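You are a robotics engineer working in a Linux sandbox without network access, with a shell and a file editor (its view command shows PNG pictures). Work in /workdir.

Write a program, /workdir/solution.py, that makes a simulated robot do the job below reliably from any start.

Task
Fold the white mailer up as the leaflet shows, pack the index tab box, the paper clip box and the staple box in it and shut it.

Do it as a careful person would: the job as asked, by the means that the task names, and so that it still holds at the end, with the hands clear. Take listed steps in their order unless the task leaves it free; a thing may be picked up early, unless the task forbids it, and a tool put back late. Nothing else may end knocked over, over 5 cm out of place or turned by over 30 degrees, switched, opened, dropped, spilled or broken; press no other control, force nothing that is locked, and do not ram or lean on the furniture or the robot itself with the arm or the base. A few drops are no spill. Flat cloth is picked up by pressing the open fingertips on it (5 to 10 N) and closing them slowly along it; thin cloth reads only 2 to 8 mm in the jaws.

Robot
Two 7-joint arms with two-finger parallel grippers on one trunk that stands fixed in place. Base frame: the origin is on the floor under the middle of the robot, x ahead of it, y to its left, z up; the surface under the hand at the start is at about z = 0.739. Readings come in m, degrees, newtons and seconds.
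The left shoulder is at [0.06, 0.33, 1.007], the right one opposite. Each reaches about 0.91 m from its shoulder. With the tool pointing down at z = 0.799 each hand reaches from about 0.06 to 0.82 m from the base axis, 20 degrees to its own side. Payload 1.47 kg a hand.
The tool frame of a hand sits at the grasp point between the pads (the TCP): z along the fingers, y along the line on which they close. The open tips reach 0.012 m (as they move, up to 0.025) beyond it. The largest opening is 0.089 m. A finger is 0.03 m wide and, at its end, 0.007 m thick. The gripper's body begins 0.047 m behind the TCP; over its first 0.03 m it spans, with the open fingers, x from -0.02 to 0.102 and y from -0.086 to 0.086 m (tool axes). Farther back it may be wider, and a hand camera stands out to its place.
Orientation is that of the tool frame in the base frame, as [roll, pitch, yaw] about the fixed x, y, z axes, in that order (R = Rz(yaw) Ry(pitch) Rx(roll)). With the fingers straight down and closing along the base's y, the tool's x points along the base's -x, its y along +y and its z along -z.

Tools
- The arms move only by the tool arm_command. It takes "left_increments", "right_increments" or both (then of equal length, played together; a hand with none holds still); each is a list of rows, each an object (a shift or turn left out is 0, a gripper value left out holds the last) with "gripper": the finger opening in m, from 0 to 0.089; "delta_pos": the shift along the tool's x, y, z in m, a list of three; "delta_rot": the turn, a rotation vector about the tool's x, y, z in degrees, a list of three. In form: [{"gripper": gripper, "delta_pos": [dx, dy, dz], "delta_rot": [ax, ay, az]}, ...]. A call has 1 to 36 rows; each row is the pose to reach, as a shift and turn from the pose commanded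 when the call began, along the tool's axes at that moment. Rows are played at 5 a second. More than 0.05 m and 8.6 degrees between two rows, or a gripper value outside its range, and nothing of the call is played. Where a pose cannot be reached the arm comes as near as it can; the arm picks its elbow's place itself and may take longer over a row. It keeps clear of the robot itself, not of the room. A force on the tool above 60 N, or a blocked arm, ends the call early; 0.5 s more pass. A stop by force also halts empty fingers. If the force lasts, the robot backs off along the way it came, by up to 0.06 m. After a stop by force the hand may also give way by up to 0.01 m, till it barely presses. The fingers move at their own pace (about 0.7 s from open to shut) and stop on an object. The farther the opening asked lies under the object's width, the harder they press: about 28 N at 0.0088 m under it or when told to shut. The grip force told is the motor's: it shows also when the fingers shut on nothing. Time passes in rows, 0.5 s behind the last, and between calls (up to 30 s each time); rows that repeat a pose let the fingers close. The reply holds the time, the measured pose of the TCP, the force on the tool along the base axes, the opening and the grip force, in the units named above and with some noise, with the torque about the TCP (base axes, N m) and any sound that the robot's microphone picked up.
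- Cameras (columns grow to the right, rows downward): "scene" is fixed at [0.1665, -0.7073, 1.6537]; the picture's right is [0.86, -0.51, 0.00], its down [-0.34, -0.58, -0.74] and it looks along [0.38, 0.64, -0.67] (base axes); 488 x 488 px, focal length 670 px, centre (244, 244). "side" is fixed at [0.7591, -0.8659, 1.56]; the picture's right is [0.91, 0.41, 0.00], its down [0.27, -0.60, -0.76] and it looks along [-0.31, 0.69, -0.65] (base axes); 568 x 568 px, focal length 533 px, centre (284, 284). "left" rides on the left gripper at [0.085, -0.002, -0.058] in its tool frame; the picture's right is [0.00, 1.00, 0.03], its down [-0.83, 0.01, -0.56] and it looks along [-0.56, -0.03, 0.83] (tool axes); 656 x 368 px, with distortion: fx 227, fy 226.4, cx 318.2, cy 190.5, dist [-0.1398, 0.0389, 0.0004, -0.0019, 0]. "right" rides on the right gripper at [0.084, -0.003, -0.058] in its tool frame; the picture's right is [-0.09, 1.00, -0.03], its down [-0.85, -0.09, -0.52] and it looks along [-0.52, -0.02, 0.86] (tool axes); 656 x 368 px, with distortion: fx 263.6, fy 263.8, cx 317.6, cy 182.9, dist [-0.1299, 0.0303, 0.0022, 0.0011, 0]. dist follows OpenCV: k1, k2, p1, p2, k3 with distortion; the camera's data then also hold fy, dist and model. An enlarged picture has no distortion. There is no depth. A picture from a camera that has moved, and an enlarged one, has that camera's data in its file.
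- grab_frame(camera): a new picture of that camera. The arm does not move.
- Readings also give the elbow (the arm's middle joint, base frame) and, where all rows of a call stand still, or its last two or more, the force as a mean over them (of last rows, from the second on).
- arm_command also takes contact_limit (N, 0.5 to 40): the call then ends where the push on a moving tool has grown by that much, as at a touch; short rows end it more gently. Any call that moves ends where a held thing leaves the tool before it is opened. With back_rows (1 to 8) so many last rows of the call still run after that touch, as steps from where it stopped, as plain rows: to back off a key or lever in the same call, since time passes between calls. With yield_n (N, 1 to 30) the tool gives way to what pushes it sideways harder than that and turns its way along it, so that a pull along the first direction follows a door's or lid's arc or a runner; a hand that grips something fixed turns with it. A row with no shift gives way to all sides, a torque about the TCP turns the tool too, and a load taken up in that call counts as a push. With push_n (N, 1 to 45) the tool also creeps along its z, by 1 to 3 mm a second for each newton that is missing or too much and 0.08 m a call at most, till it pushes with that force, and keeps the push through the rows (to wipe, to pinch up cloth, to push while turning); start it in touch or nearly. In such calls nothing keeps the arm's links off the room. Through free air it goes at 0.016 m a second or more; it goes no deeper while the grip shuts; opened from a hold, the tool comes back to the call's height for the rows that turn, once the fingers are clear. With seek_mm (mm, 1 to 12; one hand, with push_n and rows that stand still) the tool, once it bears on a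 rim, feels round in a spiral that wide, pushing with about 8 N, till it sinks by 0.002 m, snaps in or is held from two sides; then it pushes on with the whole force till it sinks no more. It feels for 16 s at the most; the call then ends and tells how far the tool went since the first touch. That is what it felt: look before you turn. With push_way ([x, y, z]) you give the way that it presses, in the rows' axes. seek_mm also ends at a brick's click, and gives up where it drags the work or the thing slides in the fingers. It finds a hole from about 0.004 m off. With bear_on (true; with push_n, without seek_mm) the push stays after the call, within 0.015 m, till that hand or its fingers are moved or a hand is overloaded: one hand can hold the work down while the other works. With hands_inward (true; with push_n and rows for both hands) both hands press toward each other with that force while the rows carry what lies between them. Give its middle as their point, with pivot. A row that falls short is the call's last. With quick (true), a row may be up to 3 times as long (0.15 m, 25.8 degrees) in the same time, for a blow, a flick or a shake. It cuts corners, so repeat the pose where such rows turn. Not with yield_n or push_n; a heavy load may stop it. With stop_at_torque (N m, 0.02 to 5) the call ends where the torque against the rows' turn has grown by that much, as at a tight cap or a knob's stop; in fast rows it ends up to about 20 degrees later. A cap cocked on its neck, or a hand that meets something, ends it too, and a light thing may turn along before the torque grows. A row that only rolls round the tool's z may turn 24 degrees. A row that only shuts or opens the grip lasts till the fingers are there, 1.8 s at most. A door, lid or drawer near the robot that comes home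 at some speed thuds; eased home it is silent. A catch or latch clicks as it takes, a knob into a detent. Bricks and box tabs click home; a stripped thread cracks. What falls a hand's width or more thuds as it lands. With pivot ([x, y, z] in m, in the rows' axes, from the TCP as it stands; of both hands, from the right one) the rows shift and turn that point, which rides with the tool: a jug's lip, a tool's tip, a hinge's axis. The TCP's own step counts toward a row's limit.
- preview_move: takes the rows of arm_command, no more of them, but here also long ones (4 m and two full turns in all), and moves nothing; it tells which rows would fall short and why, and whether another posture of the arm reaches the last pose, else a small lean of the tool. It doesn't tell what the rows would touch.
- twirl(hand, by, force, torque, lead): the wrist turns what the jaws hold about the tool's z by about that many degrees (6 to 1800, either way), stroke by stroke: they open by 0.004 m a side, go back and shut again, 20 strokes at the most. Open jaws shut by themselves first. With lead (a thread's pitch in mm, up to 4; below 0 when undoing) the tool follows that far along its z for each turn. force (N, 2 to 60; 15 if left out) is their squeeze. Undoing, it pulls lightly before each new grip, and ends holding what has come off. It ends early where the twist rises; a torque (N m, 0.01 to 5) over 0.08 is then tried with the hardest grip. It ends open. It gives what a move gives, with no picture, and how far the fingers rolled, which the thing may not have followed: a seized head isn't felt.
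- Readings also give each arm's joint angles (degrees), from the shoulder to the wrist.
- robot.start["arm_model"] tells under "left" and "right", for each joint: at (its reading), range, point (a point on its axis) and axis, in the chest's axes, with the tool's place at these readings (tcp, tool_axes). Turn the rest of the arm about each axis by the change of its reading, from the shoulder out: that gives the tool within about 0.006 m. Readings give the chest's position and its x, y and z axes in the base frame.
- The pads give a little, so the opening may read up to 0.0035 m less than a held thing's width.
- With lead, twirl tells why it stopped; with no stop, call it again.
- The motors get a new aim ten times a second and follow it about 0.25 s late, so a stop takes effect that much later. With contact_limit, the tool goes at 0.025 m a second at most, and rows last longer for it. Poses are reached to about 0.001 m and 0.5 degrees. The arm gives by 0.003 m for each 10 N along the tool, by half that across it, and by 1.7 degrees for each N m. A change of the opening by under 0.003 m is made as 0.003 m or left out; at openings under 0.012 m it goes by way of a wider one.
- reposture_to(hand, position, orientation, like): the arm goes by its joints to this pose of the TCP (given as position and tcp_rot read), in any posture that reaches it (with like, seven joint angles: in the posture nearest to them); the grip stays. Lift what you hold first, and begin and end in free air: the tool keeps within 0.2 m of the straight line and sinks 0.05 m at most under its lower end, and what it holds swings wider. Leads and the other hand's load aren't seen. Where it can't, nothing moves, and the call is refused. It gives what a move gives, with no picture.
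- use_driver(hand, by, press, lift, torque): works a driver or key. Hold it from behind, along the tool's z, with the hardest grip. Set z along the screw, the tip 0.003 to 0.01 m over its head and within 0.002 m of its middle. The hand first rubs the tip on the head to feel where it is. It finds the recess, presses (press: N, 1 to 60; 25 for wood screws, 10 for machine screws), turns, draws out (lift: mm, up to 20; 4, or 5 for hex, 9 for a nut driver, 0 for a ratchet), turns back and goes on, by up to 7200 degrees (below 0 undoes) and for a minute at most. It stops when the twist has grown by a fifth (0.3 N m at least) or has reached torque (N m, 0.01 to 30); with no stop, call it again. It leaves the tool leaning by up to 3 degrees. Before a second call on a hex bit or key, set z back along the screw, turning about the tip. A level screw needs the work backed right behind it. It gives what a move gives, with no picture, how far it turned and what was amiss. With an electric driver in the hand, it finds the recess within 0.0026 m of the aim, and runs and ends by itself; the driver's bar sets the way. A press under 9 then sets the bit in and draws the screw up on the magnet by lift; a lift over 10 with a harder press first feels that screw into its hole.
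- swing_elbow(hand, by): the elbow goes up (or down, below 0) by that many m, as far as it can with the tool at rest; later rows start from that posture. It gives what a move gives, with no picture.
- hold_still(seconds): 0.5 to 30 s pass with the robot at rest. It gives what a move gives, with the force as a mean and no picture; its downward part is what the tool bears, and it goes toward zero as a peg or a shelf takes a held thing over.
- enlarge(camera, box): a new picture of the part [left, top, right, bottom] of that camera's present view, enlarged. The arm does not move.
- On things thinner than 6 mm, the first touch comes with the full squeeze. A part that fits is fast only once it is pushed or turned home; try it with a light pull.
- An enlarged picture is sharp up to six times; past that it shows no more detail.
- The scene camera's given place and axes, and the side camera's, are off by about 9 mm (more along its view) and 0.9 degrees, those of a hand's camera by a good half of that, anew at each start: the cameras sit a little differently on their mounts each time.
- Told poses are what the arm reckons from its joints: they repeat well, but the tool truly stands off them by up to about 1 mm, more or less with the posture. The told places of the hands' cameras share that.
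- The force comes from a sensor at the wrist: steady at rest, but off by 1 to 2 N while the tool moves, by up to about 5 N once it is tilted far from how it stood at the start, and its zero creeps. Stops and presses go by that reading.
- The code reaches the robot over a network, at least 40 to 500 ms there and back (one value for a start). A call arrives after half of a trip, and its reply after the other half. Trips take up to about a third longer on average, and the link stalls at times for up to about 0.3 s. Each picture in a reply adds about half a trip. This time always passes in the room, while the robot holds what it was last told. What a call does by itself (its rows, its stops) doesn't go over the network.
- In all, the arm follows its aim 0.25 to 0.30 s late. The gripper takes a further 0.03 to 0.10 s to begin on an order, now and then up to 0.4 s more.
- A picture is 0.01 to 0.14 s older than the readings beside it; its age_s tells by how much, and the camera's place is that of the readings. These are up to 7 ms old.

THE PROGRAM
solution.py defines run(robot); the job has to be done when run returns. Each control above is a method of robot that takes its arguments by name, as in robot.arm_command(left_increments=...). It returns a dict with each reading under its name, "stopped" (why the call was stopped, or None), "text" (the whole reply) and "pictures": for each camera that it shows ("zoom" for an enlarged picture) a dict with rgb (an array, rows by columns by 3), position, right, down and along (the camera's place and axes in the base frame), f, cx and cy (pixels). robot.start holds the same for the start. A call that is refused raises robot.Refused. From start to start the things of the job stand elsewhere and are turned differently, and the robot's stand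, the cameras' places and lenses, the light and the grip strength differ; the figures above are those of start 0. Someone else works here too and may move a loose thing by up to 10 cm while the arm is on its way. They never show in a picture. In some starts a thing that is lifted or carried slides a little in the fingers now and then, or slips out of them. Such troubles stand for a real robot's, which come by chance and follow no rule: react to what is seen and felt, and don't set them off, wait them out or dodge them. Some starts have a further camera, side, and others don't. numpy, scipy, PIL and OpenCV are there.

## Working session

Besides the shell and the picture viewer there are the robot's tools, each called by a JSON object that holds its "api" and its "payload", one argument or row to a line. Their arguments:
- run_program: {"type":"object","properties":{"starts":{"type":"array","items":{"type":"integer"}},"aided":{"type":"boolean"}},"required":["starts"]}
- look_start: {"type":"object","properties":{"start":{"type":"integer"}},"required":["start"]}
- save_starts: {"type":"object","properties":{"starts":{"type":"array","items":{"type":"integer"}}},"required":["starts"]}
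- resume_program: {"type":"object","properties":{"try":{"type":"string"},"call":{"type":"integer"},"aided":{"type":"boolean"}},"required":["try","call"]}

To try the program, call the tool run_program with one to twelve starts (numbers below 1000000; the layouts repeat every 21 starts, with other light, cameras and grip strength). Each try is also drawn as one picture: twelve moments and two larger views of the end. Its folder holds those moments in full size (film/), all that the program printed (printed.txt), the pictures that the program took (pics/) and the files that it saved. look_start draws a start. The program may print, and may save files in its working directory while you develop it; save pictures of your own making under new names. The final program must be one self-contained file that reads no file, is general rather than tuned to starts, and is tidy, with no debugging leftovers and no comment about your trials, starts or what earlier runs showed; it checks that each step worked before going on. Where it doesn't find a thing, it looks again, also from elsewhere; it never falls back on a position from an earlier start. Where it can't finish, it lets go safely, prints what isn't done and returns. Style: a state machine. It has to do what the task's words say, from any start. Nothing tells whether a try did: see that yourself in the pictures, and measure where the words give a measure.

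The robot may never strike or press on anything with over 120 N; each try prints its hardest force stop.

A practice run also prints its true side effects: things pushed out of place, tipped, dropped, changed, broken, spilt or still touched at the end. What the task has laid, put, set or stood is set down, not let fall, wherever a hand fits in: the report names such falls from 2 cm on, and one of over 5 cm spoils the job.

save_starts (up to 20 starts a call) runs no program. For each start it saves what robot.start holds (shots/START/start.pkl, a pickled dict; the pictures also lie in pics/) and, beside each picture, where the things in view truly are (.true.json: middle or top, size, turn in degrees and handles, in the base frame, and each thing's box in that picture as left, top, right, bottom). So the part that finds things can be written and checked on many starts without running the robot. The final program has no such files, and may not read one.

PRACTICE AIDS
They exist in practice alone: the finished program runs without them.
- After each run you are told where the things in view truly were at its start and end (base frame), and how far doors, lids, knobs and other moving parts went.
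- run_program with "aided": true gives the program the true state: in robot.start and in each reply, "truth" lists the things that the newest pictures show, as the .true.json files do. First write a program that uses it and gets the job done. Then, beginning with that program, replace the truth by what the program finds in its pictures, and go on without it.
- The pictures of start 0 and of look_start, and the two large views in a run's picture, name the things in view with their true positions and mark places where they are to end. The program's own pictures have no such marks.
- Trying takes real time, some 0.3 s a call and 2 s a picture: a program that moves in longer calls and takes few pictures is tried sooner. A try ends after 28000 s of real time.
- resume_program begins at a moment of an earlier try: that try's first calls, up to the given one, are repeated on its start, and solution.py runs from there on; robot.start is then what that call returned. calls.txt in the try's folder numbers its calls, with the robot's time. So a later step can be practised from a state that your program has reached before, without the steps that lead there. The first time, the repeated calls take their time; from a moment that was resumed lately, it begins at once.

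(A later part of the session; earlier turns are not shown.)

```bash
cd /workdir && ls && wc -l src/*.py && cat dev/build.sh && cat dev/mk.sh && cat src/f_fold.py
```

```text
__pycache__
bak
dev
pics
runs
shots
solution.py
src
start0
  328 src/a_base.py
  188 src/c_model.py
  327 src/d_vision.py
  117 src/e_scene.py
  521 src/f_fold.py
  244 src/g_pack.py
  137 src/h_lid.py
   49 src/i_run.py
 1911 total
#!/bin/bash
# dev/build.sh [extra files]: concatenate the sources into solution.py (and dev/sol.py for offline tests)
cd /workdir; cat src/[a-z]_*.py > dev/sol.py; cat dev/sol.py "$@" > solution.py; python3 -m py_compile solution.py
#!/bin/bash
# dev build: dev/mk.sh "D.CHEAT=True; ..."
echo "$1" > /tmp/opts.py; /workdir/dev/build.sh /workdir/dev/wrap.py /tmp/opts.py


# ---------------------------------------------------------------- bringing the blank into place

PIVOT = np.array([0, 0.04, 0])          # the middle of the smallest circle round the blank
WORK_YAW = 90


def pad_pose(mailer, point, R, outwards, g, side=1):
    """The pose that sets the lower edge of the outer finger's pad at a point."""
    return mailer.pose(point, R, g, Y * g / 2 * np.sign(R[:, 1] @ outwards), side)


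def way_to_work_place(scene):
    """The blank at each step of sliding to the work place and then turning there.

    The work place is as near as it can be with the lid's right wing still on the desk."""
    mailer = scene.mailer
    for goal in np.linspace((0.49, -0.01), (0.52, -0.04), 5):
        if scene.plan.read(scene.margin, goal + (-0.185, -0.104)) > 0.01:
            break
    start, turn = mailer.to_base(PIVOT)[:2], wrap(WORK_YAW - mailer['yaw'])
    steps = [(place, 0) for place in np.linspace(start, goal, int(norm(goal - start) / 0.015) + 2)]
    steps += [(goal, angle) for angle in np.linspace(0, turn, int(abs(turn) / 5) + 2)]
    way = []
    for place, angle in steps:
        x, y = place - (rot(UP, mailer['yaw'] + angle) @ PIVOT)[:2]
        way.append(mailer.altered(dict(x=x, y=y, yaw=mailer['yaw'] + angle)))
    return way


def feel_desk(hands, poses, doubt=0.0014):
    """Lower open fingers till they touch the desk. Returns how far under these poses each went."""
    hands.play({side: [pose._replace(p=pose.p + UP * (doubt + z)) for z in (0.007, 0.002)] for side, pose in poses.items()})
    free = {side: hands[side].force[2] for side in poses}
    depths, feeling = {}, list(poses)
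    for depth in np.arange(-doubt, doubt + 0.004, 0.0007):
        depths.update(dict.fromkeys(feeling, depth))
        hands.play({side: [poses[side]._replace(p=poses[side].p - UP * depth)] for side in feeling})
        feeling = [side for side in feeling if hands[side].force[2] - free[side] < 1.2]
        if not feeling:
            return depths
    raise Failure('the fingers did not meet the desk')


def place_blank(scene, hands):
    """Cage the blank between two finger pads in opposite inside corners, and steer it."""
    mailer = scene.mailer

    def cage(blank, side, corner, flips, gap=0, z=0):
        corner = side * np.r_[corner, 0]
        R = hand_axes(flips[side > 0] - 45 * corner[0] * corner[1], 6, bearing(corner))
        return pad_pose(blank, corner * (0.153 + gap, 0.067 + gap, 0) + UP * z, R, corner, 0.06)

    def workable(*grip):
        return list(takewhile(lambda blank: all(hands[side].reaches(cage(blank, side, *grip)) for side in SIDES)
                              and (blank.axes @ np.r_[grip[0] * np.array([0.153, 0.067]), 0])[1] > 0.05,
                              way_to_work_place(scene)))

    for _ in range(8):
        goal = way_to_work_place(scene)[-1]
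        if norm(goal.origin - mailer.origin) < 0.012 and abs(goal['yaw'] - mailer['yaw']) < 4:
            return
        grip = max(product(product(SIDES, SIDES), product((0, 180), repeat=2)), key=lambda grip: (
            len(workable(*grip)),
            -sum(np.dot(hands[side].strain(cage(mailer, side, *grip)), (500, 1)) ** 2 for side in SIDES)))
        scene.turn_hands({side: cage(mailer, side, *grip) for side in SIDES})
        scene.approach(lambda: {side: [cage(mailer, side, *grip, 0.008, z) for z in (0.12, 0.04)] for side in SIDES})
        way = workable(*grip)
        if not way:
            continue
        depths = feel_desk(hands, {side: cage(mailer, side, *grip, 0.008) for side in SIDES}, 0.004)
        hands.play({side: [cage(blank, side, *grip, 0, 0.0007 - depths[side]) for blank in way] for side in SIDES})
        mailer.state.update(way[-1].state)
        hands.fly({side: [cage(mailer, side, *grip, 0.004), cage(mailer, side, *grip, 0.008, 0.12)] for side in SIDES})
        scene.locate()
    raise Failure('the blank did not come to the work place')


def calibrate(scene, hands):
    """Learn each arm's own error from a touch of the desk, and its camera's from close views of the blank."""
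    mailer = scene.mailer

    def by_blank(side, z):
        return pad_pose(mailer, [0.23, -0.1, z], hand_axes(-90, 4, 0), X, 0.06, side)

    scene.turn_hands({side: by_blank(side, 0) for side in SIDES})
    scene.approach(lambda: {side: [by_blank(side, 0.03)] for side in SIDES})
    feel_desk(hands, {side: by_blank(side, 0) for side in SIDES}, 0.004)
    rises = {side: by_blank(side, 0).p[2] - hands[side].pose.p[2] for side in SIDES}
    hands.fly({side: [by_blank(side, 0.03)] for side in SIDES})
    views = []
    for point, axes in (((0.12, -0.02, 0.03), (-90,)), ((0.12, 0.06, 0.05), (0,)), ((0.21, 0.04, 0.1), (-150,)),
                        ((0.16, 0.03, 0.22), (-60, 15, 0)), ((0.21, -0.07, 0.12), (-90, 45, 0))):
        hands.fly({side: [mailer.pose(point, hand_axes(*axes), side=side)] for side in SIDES})
        views += hands.look(*SIDES)
    before = {side: hands[side].errors[6:].copy() for side in SIDES}
    for side in SIDES:
        hands[side].errors[8] += rises[side]
    fit(mailer, views, dict(x=0.005, y=0.005, yaw=2), (10, 6, 3, 1.5, 1.5), [hands[side].errors for side in SIDES])
    for side, arm in hands.arms.items():
        arm.aim = arm.shifted(arm.errors[6:] - before[side])
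    if agreement(mailer, views) < scene.SURE:
        raise Failure('the views of the blank do not agree')


# ---------------------------------------------------------------- folding the tray

def fingertip(mailer, point, normal, R, side=1):
    """Shut fingers that just touch a face at a point."""
    return mailer.pose(point, R, 0, np.r_[-FINGER * np.clip((normal @ R)[:2] * 8, -1, 1), 0], side)


def hold_pose(mailer, side, spot, R, z=0):
    """Shut fingers on the flat board."""
    return mailer.pose([*spot, BOARD + FINGER @ abs(R[2, :2]) + z + 0.08 * sin(mailer['base'])], R, side=side)


def hold_down(scene, hands, side, spot, R):
    scene.mailer.state['base'] = 0
    hands.go(side, *(hold_pose(scene.mailer, side, spot, R, z) for z in (0.008, 0.002, -0.001)), step=0.012)
    hands.bear_down(side, 38)


def hold_side_panel(scene, hands, side):
    """Let one hand pin the blank down by its flat side panel, and bring the other one to wait."""
    mailer, spot, R = scene.mailer, (0.146, 0), hand_axes(-90, 45, 0)
    if hands[side].bearing_on:
        return
    scene.approach(lambda: {side: [scene.ready(side), hold_pose(mailer, side, spot, R, 0.02)]})
    hold_down(scene, hands, side, spot, R)
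    if hands[-side].bearing_on:
        hands.lift_off(-side)
    hands.fly({-side: [scene.ready(-side)]})


class FreeEdge:
    """A panel's edge that lies on the desk, some length outwards from a point of its hinge."""

    def __init__(self, mailer, hinge, outwards, length, camera, g=0.06, lean=4.2):
        self.mailer, self.hinge, self.outwards, self.length, self.g = mailer, np.r_[hinge, 0.], outwards, length, g
        self.R = hand_axes(camera, lean, camera + 90 * np.sign(sin(bearing(outwards) - camera)))

    def pad(self, out, z, angle=0):
        """The pad's lower edge keeps in line with the edge of the panel, which stands at an angle."""
        axis = np.cross(self.R[:, 0], rot(np.cross(self.outwards, UP), angle) @ self.R[:, 0])
        R = from_rotvec(np.degrees(axis)) @ self.R
        return pad_pose(self.mailer, self.hinge + self.outwards * out + UP * z, R, self.outwards, self.g)

    def hover(self, z):
        return self.pad(self.length + 0.007, z)

    def pry(self, hands, side, push, top, slant=0):
        """Press the pad on the edge, towards the hinge, and lift the panel by friction.

        slant: how far the edge's normal points along x."""
        arm = hands[side]

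        def radial(angle):
            return self.outwards * cos(angle) + UP * sin(angle)

        def pressing(angle, force):
            lift = radial(angle + 90) * min(0.2, angle * 0.017) / self.length
            radius = self.length - 0.001 * min(angle / 30, 1) ** 2 - 0.00017 * force
            pose = self.pad(radius * cos(angle), radius * sin(angle), angle)
            return pose._replace(p=pose.p + arm.give(self.mailer.axes @ (lift - (radial(angle) + X * slant) * force)))

        free = arm.force
        self.hinge[2] -= feel_desk(hands, {side: self.hover(0)})[side] + 0.0002
        hands.go(side, pressing(0, 0), pressing(0, push / 2))
        for angles, force in ((0,), push + 1), ((0,), push + 1), ((1, 2), push), ((5, 9, 14), push), ((19, 24), push):
            hands.go(side, *(pressing(angle, force) for angle in angles))
            felt = (arm.force - free) @ self.mailer.axes @ radial(angles[-1])
            self.length -= np.clip((force - felt) * 0.0006, -0.002, 0.002)
        hands.go(side, *(pressing(angle, push * (1.35 - angle / 80)) for angle in np.linspace(30, top, 4)))
        z = self.length * sin(top * 0.45)
        hands.go(side, pressing(top * 0.85, push * 0.4), pressing(top * 0.65, push / 4), pressing(top / 2, 0),
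                 self.pad(self.length + 0.01, z), self.pad(self.length + 0.01, z + 0.03))
        arm.settle()


def pry_wall(scene, hands, edge, *how):
    """Pry a long wall up while the other hand pins the base down."""
    spot, R = (0, 0.03), hand_axes(-90, 35, 0)
    if not hands[1].bearing_on:
        scene.turn_hands({1: scene.ready(1), -1: edge.hover(0)})
        scene.approach(lambda: {1: [hold_pose(scene.mailer, 1, spot, R, 0.02)], -1: [edge.hover(0.08)]})
        hold_down(scene, hands, 1, spot, R)
    scene.approach(lambda: {-1: [edge.hover(0.08), edge.hover(0.025)]})
    edge.pry(hands, -1, *how)
    hands.fly({-1: [edge.hover(0.1)]})


def lift_front(scene, hands):
    """Raise the front wall's edge far enough for a finger to get behind it."""
    pry_wall(scene, hands, FreeEdge(scene.mailer, (-0.04, -0.054), -Y, 0.065, 180), 11.5, 52)
    scene.check({'front': (14, 8, 60)})


def lift_back(scene, hands):
    """The same for the back wall, which is lifted with the lid by a wing's edge."""
    def lifted():
        return scene.mailer['back'] + 0.58 * scene.mailer['lid'] > 7

    if lifted():
        return
    pry_wall(scene, hands, FreeEdge(scene.mailer, (-0.104, 0.054), Y, 0.155, 196, 0.08, 3), 7.5, 54, -0.36)
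    scene.mailer.state.update(back=12, lid=6)
    hold_side_panel(scene, hands, -1)
    scene.locate(('back', 'lid'))
    if not lifted():
        raise Failure('it has slipped off the finger')


def sweep_wall(scene, hands, way, length, keys):
    """Fold a long wall well past upright with shut fingers, for it springs back.

    Each key holds the wall's angle, the finger's x, its depth under the edge and its two leans."""
    arm, out, wall = hands[-1], way * Y, 'back' if way > 0 else 'front'

    def finger(angle, x, depth, lean, sideways, press=0):
        R = rot(X, -way * lean) @ hand_axes(180, sideways, 0)
        radial, normal = out * cos(angle) + UP * sin(angle), out * sin(angle) - UP * cos(angle)
        edge = np.array([x, way * 0.054, BOARD / 2]) + radial * length + normal * BOARD / 2
        upwards = out * sin(lean) + UP * cos(lean) if angle < 90 - lean else radial
        return scene.mailer.pose(edge - upwards * depth + (out * cos(lean) - UP * sin(lean)) * (FINGER[1] - press), R)

    keys = [key for key in keys if key[0] > scene.mailer[wall] - 7]
    angle, x, depth, lean, sideways = keys[0][:5]
    above = finger(angle, x, depth, lean, sideways, -0.015)
    above = above._replace(p=above.p + UP * 0.06)
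    hands.fly({-1: [above._replace(g=arm.aim.g), above, finger(angle, x, depth - 0.003, lean, sideways, -0.012)]})
    hands.go(-1, *(finger(*key) for key in keys), step=0.04)
    push_way = unit(arm.give(scene.mailer.axes @ (-UP - 0.4 * out))) @ arm.aim.R
    hands.go(-1, *[arm.aim] * 7, push_n=22, push_way=push_way.tolist())
    arm.aim = arm.shifted(-arm.give(arm.force))
    back = [(150, *keys[-1][1:5])] + [key[:5] for key in keys[-2::-1] if key[0] > 72] + [(68, *keys[0][1:5])]
    hands.go(-1, *(finger(*key) for key in back))
    hands.fly({-1: [arm.shifted(UP * (0.1 if way > 0 else 0.045))]})
    scene.mailer.state.update({(wall + ' ear', side): -6 for side in SIDES})


def fold_back(scene, hands):
    hold_side_panel(scene, hands, 1)
    keys = [(angle, 0.112, min(angle / 700, 0.018), 25, 10) for angle in (9, 17, 26, 35, 45, 55, 65, 77, 89, 101)]
    keys += [(112, 0.105, 0.025, 25, 5), (122, 0.075, 0.04, 22, 0), (129, 0.045, 0.07, 17, 0),
             (135, 0.02, 0.103, 10, 0), (146, 0.02, 0.106, 5, 0)]
    sweep_wall(scene, hands, 1, 0.157, keys)
    hands.fly({-1: [scene.mailer.pose(point, hand_axes(180)) for point in ([0.05, -0.05, 0.26], [-0.03, -0.135, 0.12])]})
    scene.check({'back': (78, 62, 100), 'lid': (8, -10, 30)})
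    scene.mailer.locked.add('base')


def fold_front(scene, hands):
    hold_side_panel(scene, hands, 1)
    sweep_wall(scene, hands, -1, 0.065, [(angle, 0.03, min(0.008 + angle / 15000, 0.012), 7, -20, 0.001)
                                        for angle in range(14, 147, 12)])
    hands.fly({-1: [scene.mailer.pose([-0.19, -0.1, 0.13], hand_axes(-110)), scene.ready(-1)]})
    scene.check({'front': (78, 62, 100)})


def fold_ears(scene, hands, side):
    """Fold both ears of a side flat against their walls, from where they spring back to square."""
    mailer, R = scene.mailer, hand_axes(-90, 45, 0)
    hold_side_panel(scene, hands, -side)
    for wall, way, tilts in ('front', -1, (10, 0, 0, 0)), ('back', 1, (-10, 0, 2, 24)):
        upright = max(mailer[wall], 76)
        up, inwards = way * Y * cos(upright) + UP * sin(upright), UP * cos(upright) - way * Y * sin(upright)

        def finger(angle, gap=0):
            tilted = rot(X, np.interp(angle, (0, 50, 115, 170), tilts)) @ R
            behind = X * sin(angle) - inwards * cos(angle)
            point = ((0.0905, way * 0.054, 0) + up * 0.008 + (X * cos(angle) + inwards * sin(angle)) * 0.037
                     + behind * (FINGER @ abs(behind @ tilted)[:2] + BOARD / 2 + gap))
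            point[2] = 0.011 + 0.05 * cos(upright) * max(0, sin(angle))
            return mailer.pose(point, tilted, side=side)

        start = mailer[wall + ' ear', side] - 4
        if start > 76:
            continue
        way_in = [[0.17, way * 0.02, 0.03]] + [[0.17, way * 0.09, 0.03], [0.145, way * 0.095, 0.02]] * int(start < 20)
        scene.approach(lambda: {side: [mailer.pose(point, R, side=side) for point in way_in]})
        hands.go(side, finger(start, 0.01), *map(finger, np.linspace(start, 176, 13)), finger(176))
        hands.go(side, *map(finger, (161, 135)),
                 *(mailer.pose(point, R, side=side) for point in ([0.075, 0, 0.05], [0.09, 0, 0.072], [0.13, 0, 0.065])))
    hands.fly({side: [scene.ready(side)]})
    scene.check({'front': (68, 46, 90), 'back': (67, 46, 90),
                 ('front ear', side): (89, 78, 115), ('back ear', side): (89, 78, 115)})


def lift_side(scene, hands, side):
    """Pry a side's edge off the desk."""
    if sum(scene.mailer[panel, side] for panel in ('outer', 'rim', 'inner')) > 14:
        return
    edge = FreeEdge(scene.mailer, (side * 0.162, -0.025), side * X, 0.07, -90)
    scene.approach(lambda: {side: [edge.hover(0.08), edge.hover(0.02)]})
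    edge.pry(hands, side, 8, 55)
    scene.check({('inner', side): (19, 11, 70)})


class EarGrip:
    """The right hand's jaws, level on the slanting tops of its ears. Closing, they draw the long walls up."""

    def __init__(self, scene, hands):
        self.scene, self.hands, self.force = scene, hands, 27
        self.drawn = None

    def take(self):
        self.hands.lift_off(-1)
        self.scene.approach(lambda: {-1: [
            self.scene.mailer.pose([0.17, 0, 0.07], hand_axes(-90, 45, 0), side=-1),
            self.pose(self.walls(), 0, (0.05, 0, 0.03)), self.pose(self.walls(), 0, UP * 0.012)]})
        self.drawn = self.walls()
        self.hands.go(-1, *(self.pose(self.drawn, force) for force in np.linspace(-2, self.force, 4)))

    def release(self):
        if self.drawn is not None:
            self.drawn = None
            self.hands.lift_off(-1)
            self.hands.fly({-1: [self.hands[-1].shifted(self.scene.mailer.axes @ X * -0.06)]})

    def walls(self):
        return np.array([self.scene.mailer['front'], self.scene.mailer['back']])

    def pose(self, walls, force, shift=0):
        a, b = np.c_[[0.092] * 2, (0.054 + 0.054 * cos(walls) - 0.039 * sin(walls)) * (-1, 1),
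                     BOARD / 2 + 0.054 * sin(walls) + 0.039 * cos(walls)] + shift
        R = rot(X, bearing((b - a)[1:])) @ hand_axes(180, 86, 0)
        pose = self.scene.mailer.pose((a + b) / 2, R, min(norm(b - a) - 2 * FINGER[1], WIDEST), (-FINGER[0], 0, -0.016), -1)
        return pose._replace(p=pose.p + self.hands[-1].give(-UP * force))

    def draw(self, goal, leeway):
        """Draw till both walls are seen to stand at this angle."""
        if self.drawn is None:
            self.take()
        for _ in range(5):
            self.scene.check({wall: (self.scene.mailer[wall], 46, 100) for wall in ('front', 'back')})
            lack = goal - self.walls()
            if abs(lack).max() < leeway:
                return
            steps = np.linspace(self.drawn, np.minimum(self.drawn + 0.68 * lack, 99), max(int(abs(lack.sum()) / 5), 1) + 1)
            self.hands.go(-1, *(self.pose(walls, self.force) for walls in steps[1:]))
            self.drawn = steps[-1]
            self.scene.mailer.state.update(front=goal, back=goal)


def at_side(mailer, side, x, z, lean, g):
    """The pose that puts the inner fingertip at a place by a side, with the wrist leaning outwards."""
    return pad_pose(mailer, [x, -0.014, z], rot(Y, lean) @ hand_axes(-90, 7, -90), -X, g, side)


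def round_hinge(mailer, side, z, angle, radius, lean=40, g=0):
    """The fingertip at a place about the side's lower or upper hinge, which is at height z."""
    return at_side(mailer, side, 0.093 + radius * cos(angle), z + radius * sin(angle), lean, g)


def roll_pose(mailer, side, angle, lean, radius=0.05):
    """One finger keeps the outer wall upright while the other holds the inner wall at an angle."""
    top = np.array([0.093, 0.067])
    rim = 90 + np.interp(angle, (180, 225), (55, 80))
    normal, closing = np.array([sin(angle), -cos(angle)]), np.array([-cos(lean), sin(lean)])
    x, z = inner = (top + 0.0065 * np.array([cos(rim), sin(rim)]) + radius * np.array([cos(angle), sin(angle)])
                    + normal * (BOARD / 2 + 0.005 * max(0, -normal @ closing)))
    g = max((inner - top) @ closing + BOARD / 2, (top[0] - x + BOARD / 2) / cos(lean))
    return at_side(mailer, side, x, z, lean, g)


def astride(mailer, side, x, z, g):
    """The jaws across a side wall."""
    return mailer.pose([x, -0.012, z], hand_axes(-90, 7, -90), g, side=side)


def raise_side(scene, hands, side):
    """Take a side up on shut fingers. They keep near its edge, so that only the lowest crease yields."""
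    mailer = scene.mailer
    at = partial(round_hinge, mailer, side, 0)
    hands.fly({side: [at(30, 0.17, g=hands[side].aim.g), at(19, 0.187), at(10, 0.18)]})
    hands.go(side, at(3, 0.157), at(2.8, 0.147), at(3, 0.136), at(8.5, 0.1305), at(19, 0.127), at(29, 0.125),
             *(at(angle, 0.122) for angle in range(40, 101, 12)), at(89, 0.091), step=0.014)
    mailer.state.update({('rim', side): 5, ('inner', side): 22})
    scene.check({('outer', side): (88, 65, 115)})


def sprung(mailer, side):
    """Whether a side has been rolled and has come open again."""
    return mailer['rim', side] + mailer['inner', side] > 55


def fold_rim(scene, hands, side):
    """Fold the first of the two creases on top, which takes a push close to it, and let the side spring back."""
    at = partial(round_hinge, scene.mailer, side, 0.067)
    hands.go(side, at(100, 0.017), at(116, 0.018), at(132, 0.018), at(148, 0.019))
    hands.go(side, at(164, 0.02), at(180, 0.021, 32), at(200, 0.024, 20))
    hands.go(side, at(170, 0.021, 32), at(110, 0.014), at(15, 0.035), at(-3, 0.087, 35), step=0.014)


def roll_side(scene, hands, side):
    """Push a side upright with open jaws and roll its inner wall over the ears. Returns whether that is down."""
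    mailer, arm = scene.mailer, hands[side]
    at = partial(at_side, mailer, side, lean=35, g=0.055)
    hands.fly({side: [at(0.17, max(mailer.to_own(arm.tip())[2], 0.062)), at(0.18, 0.062), at(0.18, 0.062)]})
    hands.go(side, at(0.115, 0.064), at(0.085, 0.072), at(0.05, 0.076), at(0.043, 0.066, lean=22),
             roll_pose(mailer, side, 198, 12), step=0.012)
    for keys in ((210, 8), (225, 4)), ((240, 0), (252, 0)):
        hands.go(side, *(roll_pose(mailer, side, *key) for key in keys))
        if arm.pose.g > arm.aim.g + 0.01 or arm.pose.p[2] > arm.aim.p[2] + 0.007:
            hands.go(side, at(0.04, 0.07, lean=12, g=0.075), at(0.05, 0.1, lean=12, g=WIDEST))
            return False
    return True


def pinch_side(scene, hands, side):
    """Pinch the inner wall upright. Returns whether its tabs have caught."""
    mailer, arm = scene.mailer, hands[side]
    wall, thickness = partial(astride, mailer, side), 0.024
    hands.go(side, wall(0.08, 0.025, 0.034), wall(0.08, 0.009, 0.034))
    for _ in range(6):
        hands.go(side, *[wall(0.0945 - max(thickness - 0.014, 0.0095) / 2, 0.009, 0)] * 2)
        thickness = min(arm.pose.g, 0.03)
        hands.go(side, wall(0.0945 - thickness / 2, 0.009, thickness + 0.004))
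        if thickness < 0.0105:
            break
    hands.go(side, wall(0.088, 0.013, 0.032), wall(0.082, 0.016, 0.05), wall(0.082, 0.016, 0.05), wall(0.082, 0.083, 0.05))
    angles = {('outer', side): 90, ('rim', side): 80, ('inner', side): 100}
    mailer.state.update(angles)
    scene.locate(angles)
    return sum(mailer[name] for name in angles) > 250 or 'click' in hands.heard


def lock_side(scene, hands, side, grip=None):
    """Roll a side and press its tabs into their slots."""
    mailer, arm = scene.mailer, hands[side]
    wall = partial(astride, mailer, side, 0.088)

    def press():
        hands.go(side, wall(0.072, 0)._replace(p=wall(0.072, 0).p + arm.give(-UP * 42)), step=0.003)
        hands.go(side, wall(0.07, 0))

    for attempt in range(3):
        hands.heard = ''
        if grip:
            grip.draw(88, 1.3)
        if not attempt and not sprung(mailer, side):
            fold_rim(scene, hands, side)
        if roll_side(scene, hands, side) and pinch_side(scene, hands, side):
            hands.go(side, *[wall(0.083, 0)] * 3, wall(0.072, 0))
            press()
            if grip and 'click' not in hands.heard:     # the rim may rest on long walls that are drawn too far
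                grip.release()
                press()
            hands.go(side, wall(0.086, 0))
            if 'click' in hands.heard:
                return mailer.lock({'front': 89, 'back': 89, ('front ear', side): 90, ('back ear', side): 90,
                                    ('outer', side): 90, ('rim', side): 94, ('inner', side): 86})
        hands.fly({side: [wall(0.14, arm.aim.g)]})
        scene.check({('outer', side): (52, 10, 100), ('rim', side): (46, -30, 130), ('inner', side): (56, 10, 130)})
    raise Failure('the tabs did not click home')


def on_wall(mailer, side, gap, out=0):
    return fingertip(mailer, [0.092 + out, -0.015, 0.0685 + gap], UP, hand_axes(-90, 50, 0), side)


def hold_wall(scene, hands, side, force):
    """Pin the tray down by the top of a finished side wall."""
    arm = hands[side]
    scene.approach(lambda: {side: [on_wall(scene.mailer, side, 0.013, 0.005)]})
    hands.go(side, on_wall(scene.mailer, side, 0.002), step=0.008)
    hands.go(side, arm.shifted(arm.give(-UP * force) - UP * 0.002), step=0.005)


def spread_ears(scene, hands, side):
    """Open the jaws between a side's ears, so that they stand inside the line of the outer wall."""
    def between(x, z, g):
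        return scene.mailer.pose([x, 0, z], hand_axes(180, 70, 0), g, side=side)

    hands.fly({side: [between(0.125, 0.06, 0.01), between(0.115, 0.028, 0.01)]})
    hands.go(side, *(between(x, 0.028, g) for x, g in (
        (0.09, 0.01), (0.075, 0.02), (0.06, 0.04), (0.058, 0.06), (0.058, 0.08), (0.058, WIDEST), (0.058, WIDEST),
        (0.058, 0.04), (0.075, 0.02), (0.115, 0.02))), between(0.15, 0.07, 0.02))


def fold_first_side(scene, hands):
    """The rim comes down only if both long walls stand within two degrees or so of their final angle."""
    hold_side_panel(scene, hands, -1)
    lift_side(scene, hands, 1)
    grip = EarGrip(scene, hands)
    grip.draw(81, 4)
    if not sprung(scene.mailer, 1):
        raise_side(scene, hands, 1)
    lock_side(scene, hands, 1, grip)
    grip.release()


def fold_second_side(scene, hands):
    hold_wall(scene, hands, 1, 36)
    if not sprung(scene.mailer, -1):
        if scene.mailer['outer', -1] < 10:
            spread_ears(scene, hands, -1)
        lift_side(scene, hands, -1)
        raise_side(scene, hands, -1)
    lock_side(scene, hands, -1)
    hands.lift_off(1)


def check_pinch(hands, *sides):
    if not all(hands[side].pinches() for side in sides):
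        raise Failure('the jaws have missed the board')


def place_tray(scene, hands):
    """Draw the tray nearer by a side wall, to where both hands reach round the lid."""
    mailer = scene.mailer
    wall = partial(astride, mailer, 1, 0.09)
    scene.approach(lambda: {1: [wall(0.09, 0.035)], -1: [scene.ready(-1)]})
    hands.go(1, wall(0.04, 0.035), wall(0.04, 0.035), wall(0.04, 0), wall(0.04, 0))
    check_pinch(hands, 1)
    mailer.state.update(x=0.45, y=0, yaw=WORK_YAW)
    hands.go(1, wall(0.042, 0), wall(0.04, 0), wall(0.04, 0.035), wall(0.09, 0.035))
    hands.fly({1: [scene.ready(1)]})
    scene.locate()
```

```bash
cd /workdir && cat src/a_base.py src/i_run.py
```

```text
"""Fold the white mailer up, pack the three small boxes in it and shut it.

Lengths are in metres, angles in degrees, forces in newtons. The mailer frame has its origin on
the desk under the middle of the base panel, y towards the lid and z up. The work is done with
the lid towards the robot, so that the left hand serves side +1 (+x) and the right hand side -1.
"""
import re
from collections import Counter, namedtuple
from contextlib import suppress
from copy import copy
from functools import partial
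from itertools import product, takewhile

import cv2
import numpy as np
from scipy.ndimage import binary_fill_holes
from scipy.spatial import ConvexHull
from scipy.spatial.transform import Rotation

X, Y, UP = np.eye(3)
SIDES = (1, -1)
Pose = namedtuple('Pose', 'p R g')      # place and axes of the TCP, finger opening


class Failure(Exception):
    """A step did not work."""


# ---------------------------------------------------------------- geometry

def sin(a):
    return np.sin(np.radians(a))


def cos(a):
    return np.cos(np.radians(a))


def bearing(v):
    return np.degrees(np.arctan2(v[1], v[0]))


def wrap(a):
    return (a + 180) % 360 - 180


def norm(v):
    return np.linalg.norm(v, axis=-1)


def unit(v):
    return np.asarray(v, float) / norm(v)[..., None]


def rot(axis, a):
    x, y, z = axis
    K = np.array([[0, -z, y], [z, 0, -x], [-y, x, 0]])
    return np.eye(3) + sin(a) * K + (1 - cos(a)) * K @ K


def from_rotvec(v):
    return Rotation.from_rotvec(v, degrees=True).as_matrix()


def to_rotvec(R):
    return Rotation.from_matrix(R).as_rotvec(degrees=True)


def hand_axes(camera, lean=0, towards=0):
    """Fingers down, camera at one bearing, the wrist leaning towards another."""
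    return rot([-sin(towards), cos(towards), 0], lean) @ rot(UP, camera) @ np.diag([1., -1, -1])


def mirror(side, R):
    """Tool axes that are given for side +1, for either side."""
    return R if side > 0 else np.diag([-1., 1, 1]) @ R @ np.diag([1., -1, 1])


# ---------------------------------------------------------------- the robot

FINGER = np.array([0.0155, 0.0055])     # half width and thickness of a fingertip
WIDEST = 0.089


def tip_length(g):
    """How far the fingertips stand beyond the TCP at this opening."""
    return np.sqrt(0.055 ** 2 - (g / 2 - 0.009) ** 2) - 0.03


def hand_blocks(g):
    """Low and high corners of boxes, in the tool frame, that cover a hand."""
    tip, half = tip_length(g), g / 2
    blocks = [((-0.024, -0.05, -0.08), (0.024, 0.05, -0.045)), ((-0.056, -0.052, -0.3), (0.042, 0.052, -0.077))]
    for side in SIDES:
        for x, y0, y1, z0, z1 in ((0.018, half - 0.002, half + 0.014, tip - 0.04, tip + 0.002),
                                  (0.018, half - 0.008, half + 0.026, tip - 0.062, tip - 0.036),
                                  (0.018, 0, 0.054 + 0.38 * g, -0.08, tip - 0.056)):
            y0, y1 = sorted((side * y0, side * y1))
            blocks.append(((-x, y0, z0), (x, y1, z1)))
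    return np.array(blocks)


class Arm:
    """An arm's model, its latest readings and the pose that it was last told."""
    STIFFNESS = np.array([1800, 1500, 900, 900, 1000, 900, 800.])

    def __init__(self, name, start):
        self.name = name
        self.model = start['arm_model'][name]
        self.chest = np.array(start['chest position'])
        self.shoulder = self.chest + self.model['point'][0]
        self.errors = np.zeros(9)       # the camera's shift and turn on its mount, and the arm's shift
        self.bearing_on = False
        self.read(start)
        self.aim = self.pose._replace(g=min(max(self.pose.g, 0), WIDEST))
        self.trust = 1

    def read(self, reply):
        R = Rotation.from_euler('xyz', reply[self.name + '_tcp_rot'], degrees=True).as_matrix()
        self.pose = Pose(reply[self.name + '_position'] + self.errors[6:], R, reply[self.name + '_opening'])
        self.force = np.array(reply[self.name + '_ft_force'])
        self.squeeze = reply[self.name + '_grasp_force']
        self.joints = reply[self.name + '_joint angles']

    def forget_aim(self):
        self.aim = self.pose._replace(g=self.aim.g)
        self.trust = 0

    def settle(self):
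        """In free air the measured pose scatters about the commanded one."""
        self.trust = 1 if norm(self.pose.p - self.aim.p) > 0.003 else min(self.trust + 1, 4)
        turn = from_rotvec(to_rotvec(self.pose.R @ self.aim.R.T) / self.trust)
        self.aim = Pose(self.aim.p + (self.pose.p - self.aim.p) / self.trust, turn @ self.aim.R, self.aim.g)

    def pinches(self):
        return self.aim.g == 0 and self.pose.g > 0.001

    def tip(self):
        return self.pose.p + self.pose.R[:, 2] * tip_length(self.pose.g)

    def shifted(self, by, g=None):
        return Pose(self.aim.p + by, self.aim.R, self.aim.g if g is None else g)

    def forward(self, joints):
        """The tool's place, its axes and the Jacobian."""
        R, t, points, axes = np.eye(3), self.chest, [], []
        for point, axis, at, q in zip(self.model['point'], unit(self.model['axis']), self.model['at'], joints):
            points.append(R @ point + t)
            axes.append(R @ axis)
            turn = rot(axis, q - at)
            R, t = R @ turn, t + R @ (point - turn @ point)
        p = R @ self.model['tcp'] + t
        return p, R @ np.transpose(self.model['tool_axes']), np.c_[np.cross(axes, p - points), axes].T

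    def posture(self, pose):
        """Joint angles for a pose, with the elbow straight up."""
        way = bearing(pose.p - 0.25 * pose.R[:, 2] - self.shoulder)
        q = np.array([way * self.model['axis'][0][2], 15, 0, 110, 0, 60, 0])
        for _ in range(80):
            p, R, J = self.forward(q)
            J[:, 2] = 0
            miss = np.r_[pose.p - p, np.radians(to_rotvec(pose.R @ R.T))]
            step = np.degrees(J.T @ np.linalg.solve(J @ J.T + 1e-4 * np.eye(6), miss))
            q += step / max(1, abs(step).max() / 17)
        return wrap(q)

    def strain(self, pose):
        """Distance from shoulder to wrist, and the wrist's roll, that a pose calls for."""
        x, y, z = (pose.p - 0.247 * pose.R[:, 2] - self.shoulder) @ pose.R
        return np.hypot(np.hypot(x, y) - 0.076, z), abs(bearing((x, y)))

    def reaches(self, pose):
        stretch, roll = self.strain(pose)
        return 0.13 < stretch < 0.642 and roll < 150

    def drawn_in(self, pose):
        """The pose, moved towards the shoulder at its height till it is well within reach."""
        while self.strain(pose)[0] > 0.61:
            pose = pose._replace(p=pose.p + 0.01 * unit((self.shoulder - pose.p) * (1, 1, 0)))
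        return pose

    def give(self, force):
        """The shift of the aim that makes the tool press with this force."""
        J = self.forward(self.joints)[2][:3]
        return (J / self.STIFFNESS) @ J.T @ force + 0.00026 * np.asarray(force)

    def lean_and_roll(self, pose):
        """Tool axes as a lean and a bearing that never winds the camera past the shoulder."""
        axis = np.cross(-UP, pose.R[:, 2])
        lean = axis / max(norm(axis), 1e-9) * bearing((-pose.R[2, 2], norm(axis)))
        outwards = bearing(pose.p - 0.2 * pose.R[:, 2] - self.shoulder)
        return np.r_[lean[:2], outwards + wrap(bearing(from_rotvec(-lean) @ pose.R[:, 0]) - outwards)]

    def leg(self, a, b, count):
        """So many poses on the way from a to b."""
        u, v = self.lean_and_roll(a), self.lean_and_roll(b)
        poses = []
        for t in np.arange(1, count + 1) / count:
            w = u + (v - u) * t
            poses.append(Pose(a.p + (b.p - a.p) * t, from_rotvec([w[0], w[1], 0]) @ hand_axes(w[2]), b.g))
        return poses

    def rows_for(self, a, b, step):
        count = int(norm(b.p - a.p) / step) + 1
        while True:
            poses = [a] + self.leg(a, b, count)
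            turn = max(norm(to_rotvec(p.R.T @ q.R)) for p, q in zip(poses, poses[1:]))
            if turn < 8.3:
                return count
            count = max(count + 1, int(count * turn / 8.3))


class Hands:
    """Moves both arms through poses in the base frame."""

    def __init__(self, robot):
        self.robot = robot
        self.arms = {1: Arm('left', robot.start), -1: Arm('right', robot.start)}
        self.heard = ''

    def __getitem__(self, side):
        return self.arms[side]

    def take(self, reply):
        for arm in self.arms.values():
            arm.read(reply)
        self.heard += reply['text'].partition('heard')[2].partition('\n')[0]
        return reply

    def play(self, ways, step=0.03, carrying=False, **limits):
        """Go through the poses of each side's way, in time with each other. True after a touch."""
        length = max(len(way) for way in ways.values())
        ways = {self[side]: list(way) + [way[-1]] * (length - len(way)) for side, way in ways.items()}
        while any(ways.values()):
            rows = {arm: [arm.aim] for arm in ways}
            for goals in zip(*ways.values()):
                count = max(arm.rows_for(rows[arm][-1], goal, step) for arm, goal in zip(ways, goals))
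                for arm, goal in zip(ways, goals):
                    rows[arm] += arm.leg(rows[arm][-1], goal, count)
            idle = {arm: arm.aim for arm in self.arms.values() if arm not in rows}
            reply = self.command({arm: way[1:37] for arm, way in rows.items()}, limits)
            if carrying and any(arm.squeeze < 0.5 for arm in rows):
                raise Failure('the box has slipped out of the fingers')
            done = 37
            if reply['stopped']:
                if 'left the tool' in reply['text']:
                    done = int(reply['text'].split('stopped in row ')[1].split()[0].strip(':'))
                    for arm, aim in idle.items():       # a stop takes the load off the other hand, too
                        if norm(aim.p - arm.aim.p) > 0.004:
                            self.command({arm: arm.leg(arm.aim, aim, 3)}, {})
                elif 'contact_limit' in limits:
                    return True
                else:
                    raise Failure('an arm was stopped: %s' % reply['stopped'])
            ways = {arm: way[done:] for arm, way in rows.items()}
        return False

    def command(self, rows, limits):
        increments = {}
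        for arm, poses in rows.items():
            p0, R0, _ = arm.aim
            increments[arm.name + '_increments'] = [
                dict(delta_pos=((p - p0) @ R0).tolist(), delta_rot=to_rotvec(R0.T @ R).tolist(),
                     gripper=float(np.clip(g, 0, WIDEST))) for p, R, g in poses]
        reply = self.take(self.robot.arm_command(**increments, **limits))
        for arm, poses in rows.items():
            arm.aim, arm.bearing_on = poses[-1], 'bear_on' in limits
            if 'push_n' in limits or re.search('now the measured|out of reach', reply['text']):
                arm.forget_aim()
        for arm in self.arms.values():
            if reply['stopped'] and not arm.bearing_on:
                arm.forget_aim()
        return reply

    def go(self, side, *poses, **options):
        return self.play({side: poses}, **options)

    def fly(self, ways):
        """A quick move that ends in free air."""
        self.play(ways, step=0.045)
        if any(norm(self[side].pose.p - self[side].aim.p) > 0.0025 for side in ways):
            self.play({side: [self[side].aim] for side in ways})
        for side in ways:
            self[side].settle()

    def unwind(self, side, pose):
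        """Go to a pose high above the desk and take the plain posture there."""
        arm = self[side]
        try:
            self.take(self.robot.reposture_to(
                hand=arm.name, position=(pose.p - arm.errors[6:]).tolist(), like=arm.posture(pose).tolist(),
                orientation=Rotation.from_matrix(pose.R).as_euler('xyz', degrees=True).tolist()))
            arm.forget_aim()
        except self.robot.Refused:
            pass
        self.fly({side: [pose]})

    def bear_down(self, side, force):
        """Press down from where the hand is, and go on pressing."""
        arm = self[side]
        way = unit(arm.give(-UP)) @ arm.aim.R
        self.go(side, *[arm.aim] * 6, push_n=force, push_way=way.tolist(), bear_on=True)

    def lift_off(self, side, height=0.03):
        """Take the load off the hand without dragging, then raise it."""
        arm = self[side]
        unload = arm.give(arm.force)
        self.go(side, arm.shifted(unload), arm.shifted(unload + UP * height))
        arm.settle()

    def let_go(self):
        """Free both hands and draw them back, last the one that pins the mailer down."""
        for side, arm in sorted(self.arms.items(), key=lambda item: item[1].force[2]):
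            unload, g = arm.give(arm.force), min(arm.pose.g + 0.025, WIDEST) if arm.pose.g > 0.002 else 0
            with suppress(Failure, self.robot.Refused):
                self.go(side, *[arm.shifted(unload)] * 3, *[arm.shifted(unload, g)] * 3,
                        arm.shifted(unload + 0.03 * UP - 0.07 * arm.aim.R[:, 2], g), step=0.012)
                arm.settle()

    def look(self, *sides):
        views = []
        for side in sides:
            name = self[side].name
            picture = self.robot.grab_frame(camera=name)['pictures'][name]
            views.append(View(picture, self[side].errors, [arm.pose for arm in self.arms.values()]))
        return views




# ---------------------------------------------------------------- the state machine

ATTEMPTS = 4
State = namedtuple('State', 'action then after_failure', defaults=[None])
STATES = {
    'find the things': State(lambda scene, hands: scene.survey(), 'make room'),
    'make room': State(make_room, 'place the blank', 'find the things'),
    'place the blank': State(place_blank, 'calibrate', 'find the things'),
    'calibrate': State(calibrate, 'lift the front wall', 'find the things'),
    'lift the front wall': State(lift_front, 'lift the back wall', 'place the blank'),
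    'lift the back wall': State(lift_back, 'fold the back wall'),
    'fold the back wall': State(fold_back, 'fold the front wall', 'lift the back wall'),
    'fold the front wall': State(fold_front, 'fold the first ears'),
    'fold the first ears': State(partial(fold_ears, side=-1), 'fold the other ears'),
    'fold the other ears': State(partial(fold_ears, side=1), 'lock the first side'),
    'lock the first side': State(fold_first_side, 'lock the other side'),
    'lock the other side': State(fold_second_side, 'place the tray'),
    'place the tray': State(place_tray, 'pack the index tab box'),
    'pack the index tab box': State(partial(pack, name='index tab box'), 'pack the paper clip box'),
    'pack the paper clip box': State(partial(pack, name='paper clip box'), 'pack the staple box'),
    'pack the staple box': State(partial(pack, name='staple box'), 'fold the wings'),
    'fold the wings': State(fold_wings, 'fold the tuck flap'),
    'fold the tuck flap': State(fold_tuck, 'tuck the flap in', 'fold the wings'),
    'tuck the flap in': State(tuck_in, 'press the lid home', 'fold the wings'),
    'press the lid home': State(press_lid, None, 'fold the tuck flap'),
}


def run(robot):
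    hands = Hands(robot)
    scene = Scene(hands)
    state, failures, upset = 'find the things', Counter(), False
    while state:
        try:
            if upset and state != 'find the things':
                scene.find_again()
            STATES[state].action(scene, hands)
            state, upset = STATES[state].then, False
        except (Failure, robot.Refused) as trouble:
            print('Could not %s: %s.' % (state, trouble))
            hands.let_go()
            failures[state] += 1
            if failures[state] == ATTEMPTS:
                print('Not done: %s.' % ', '.join(list(STATES)[list(STATES).index(state):]))
                return
            state, upset = STATES[state].after_failure or state, True
    print('The mailer is folded, packed and shut.')
```

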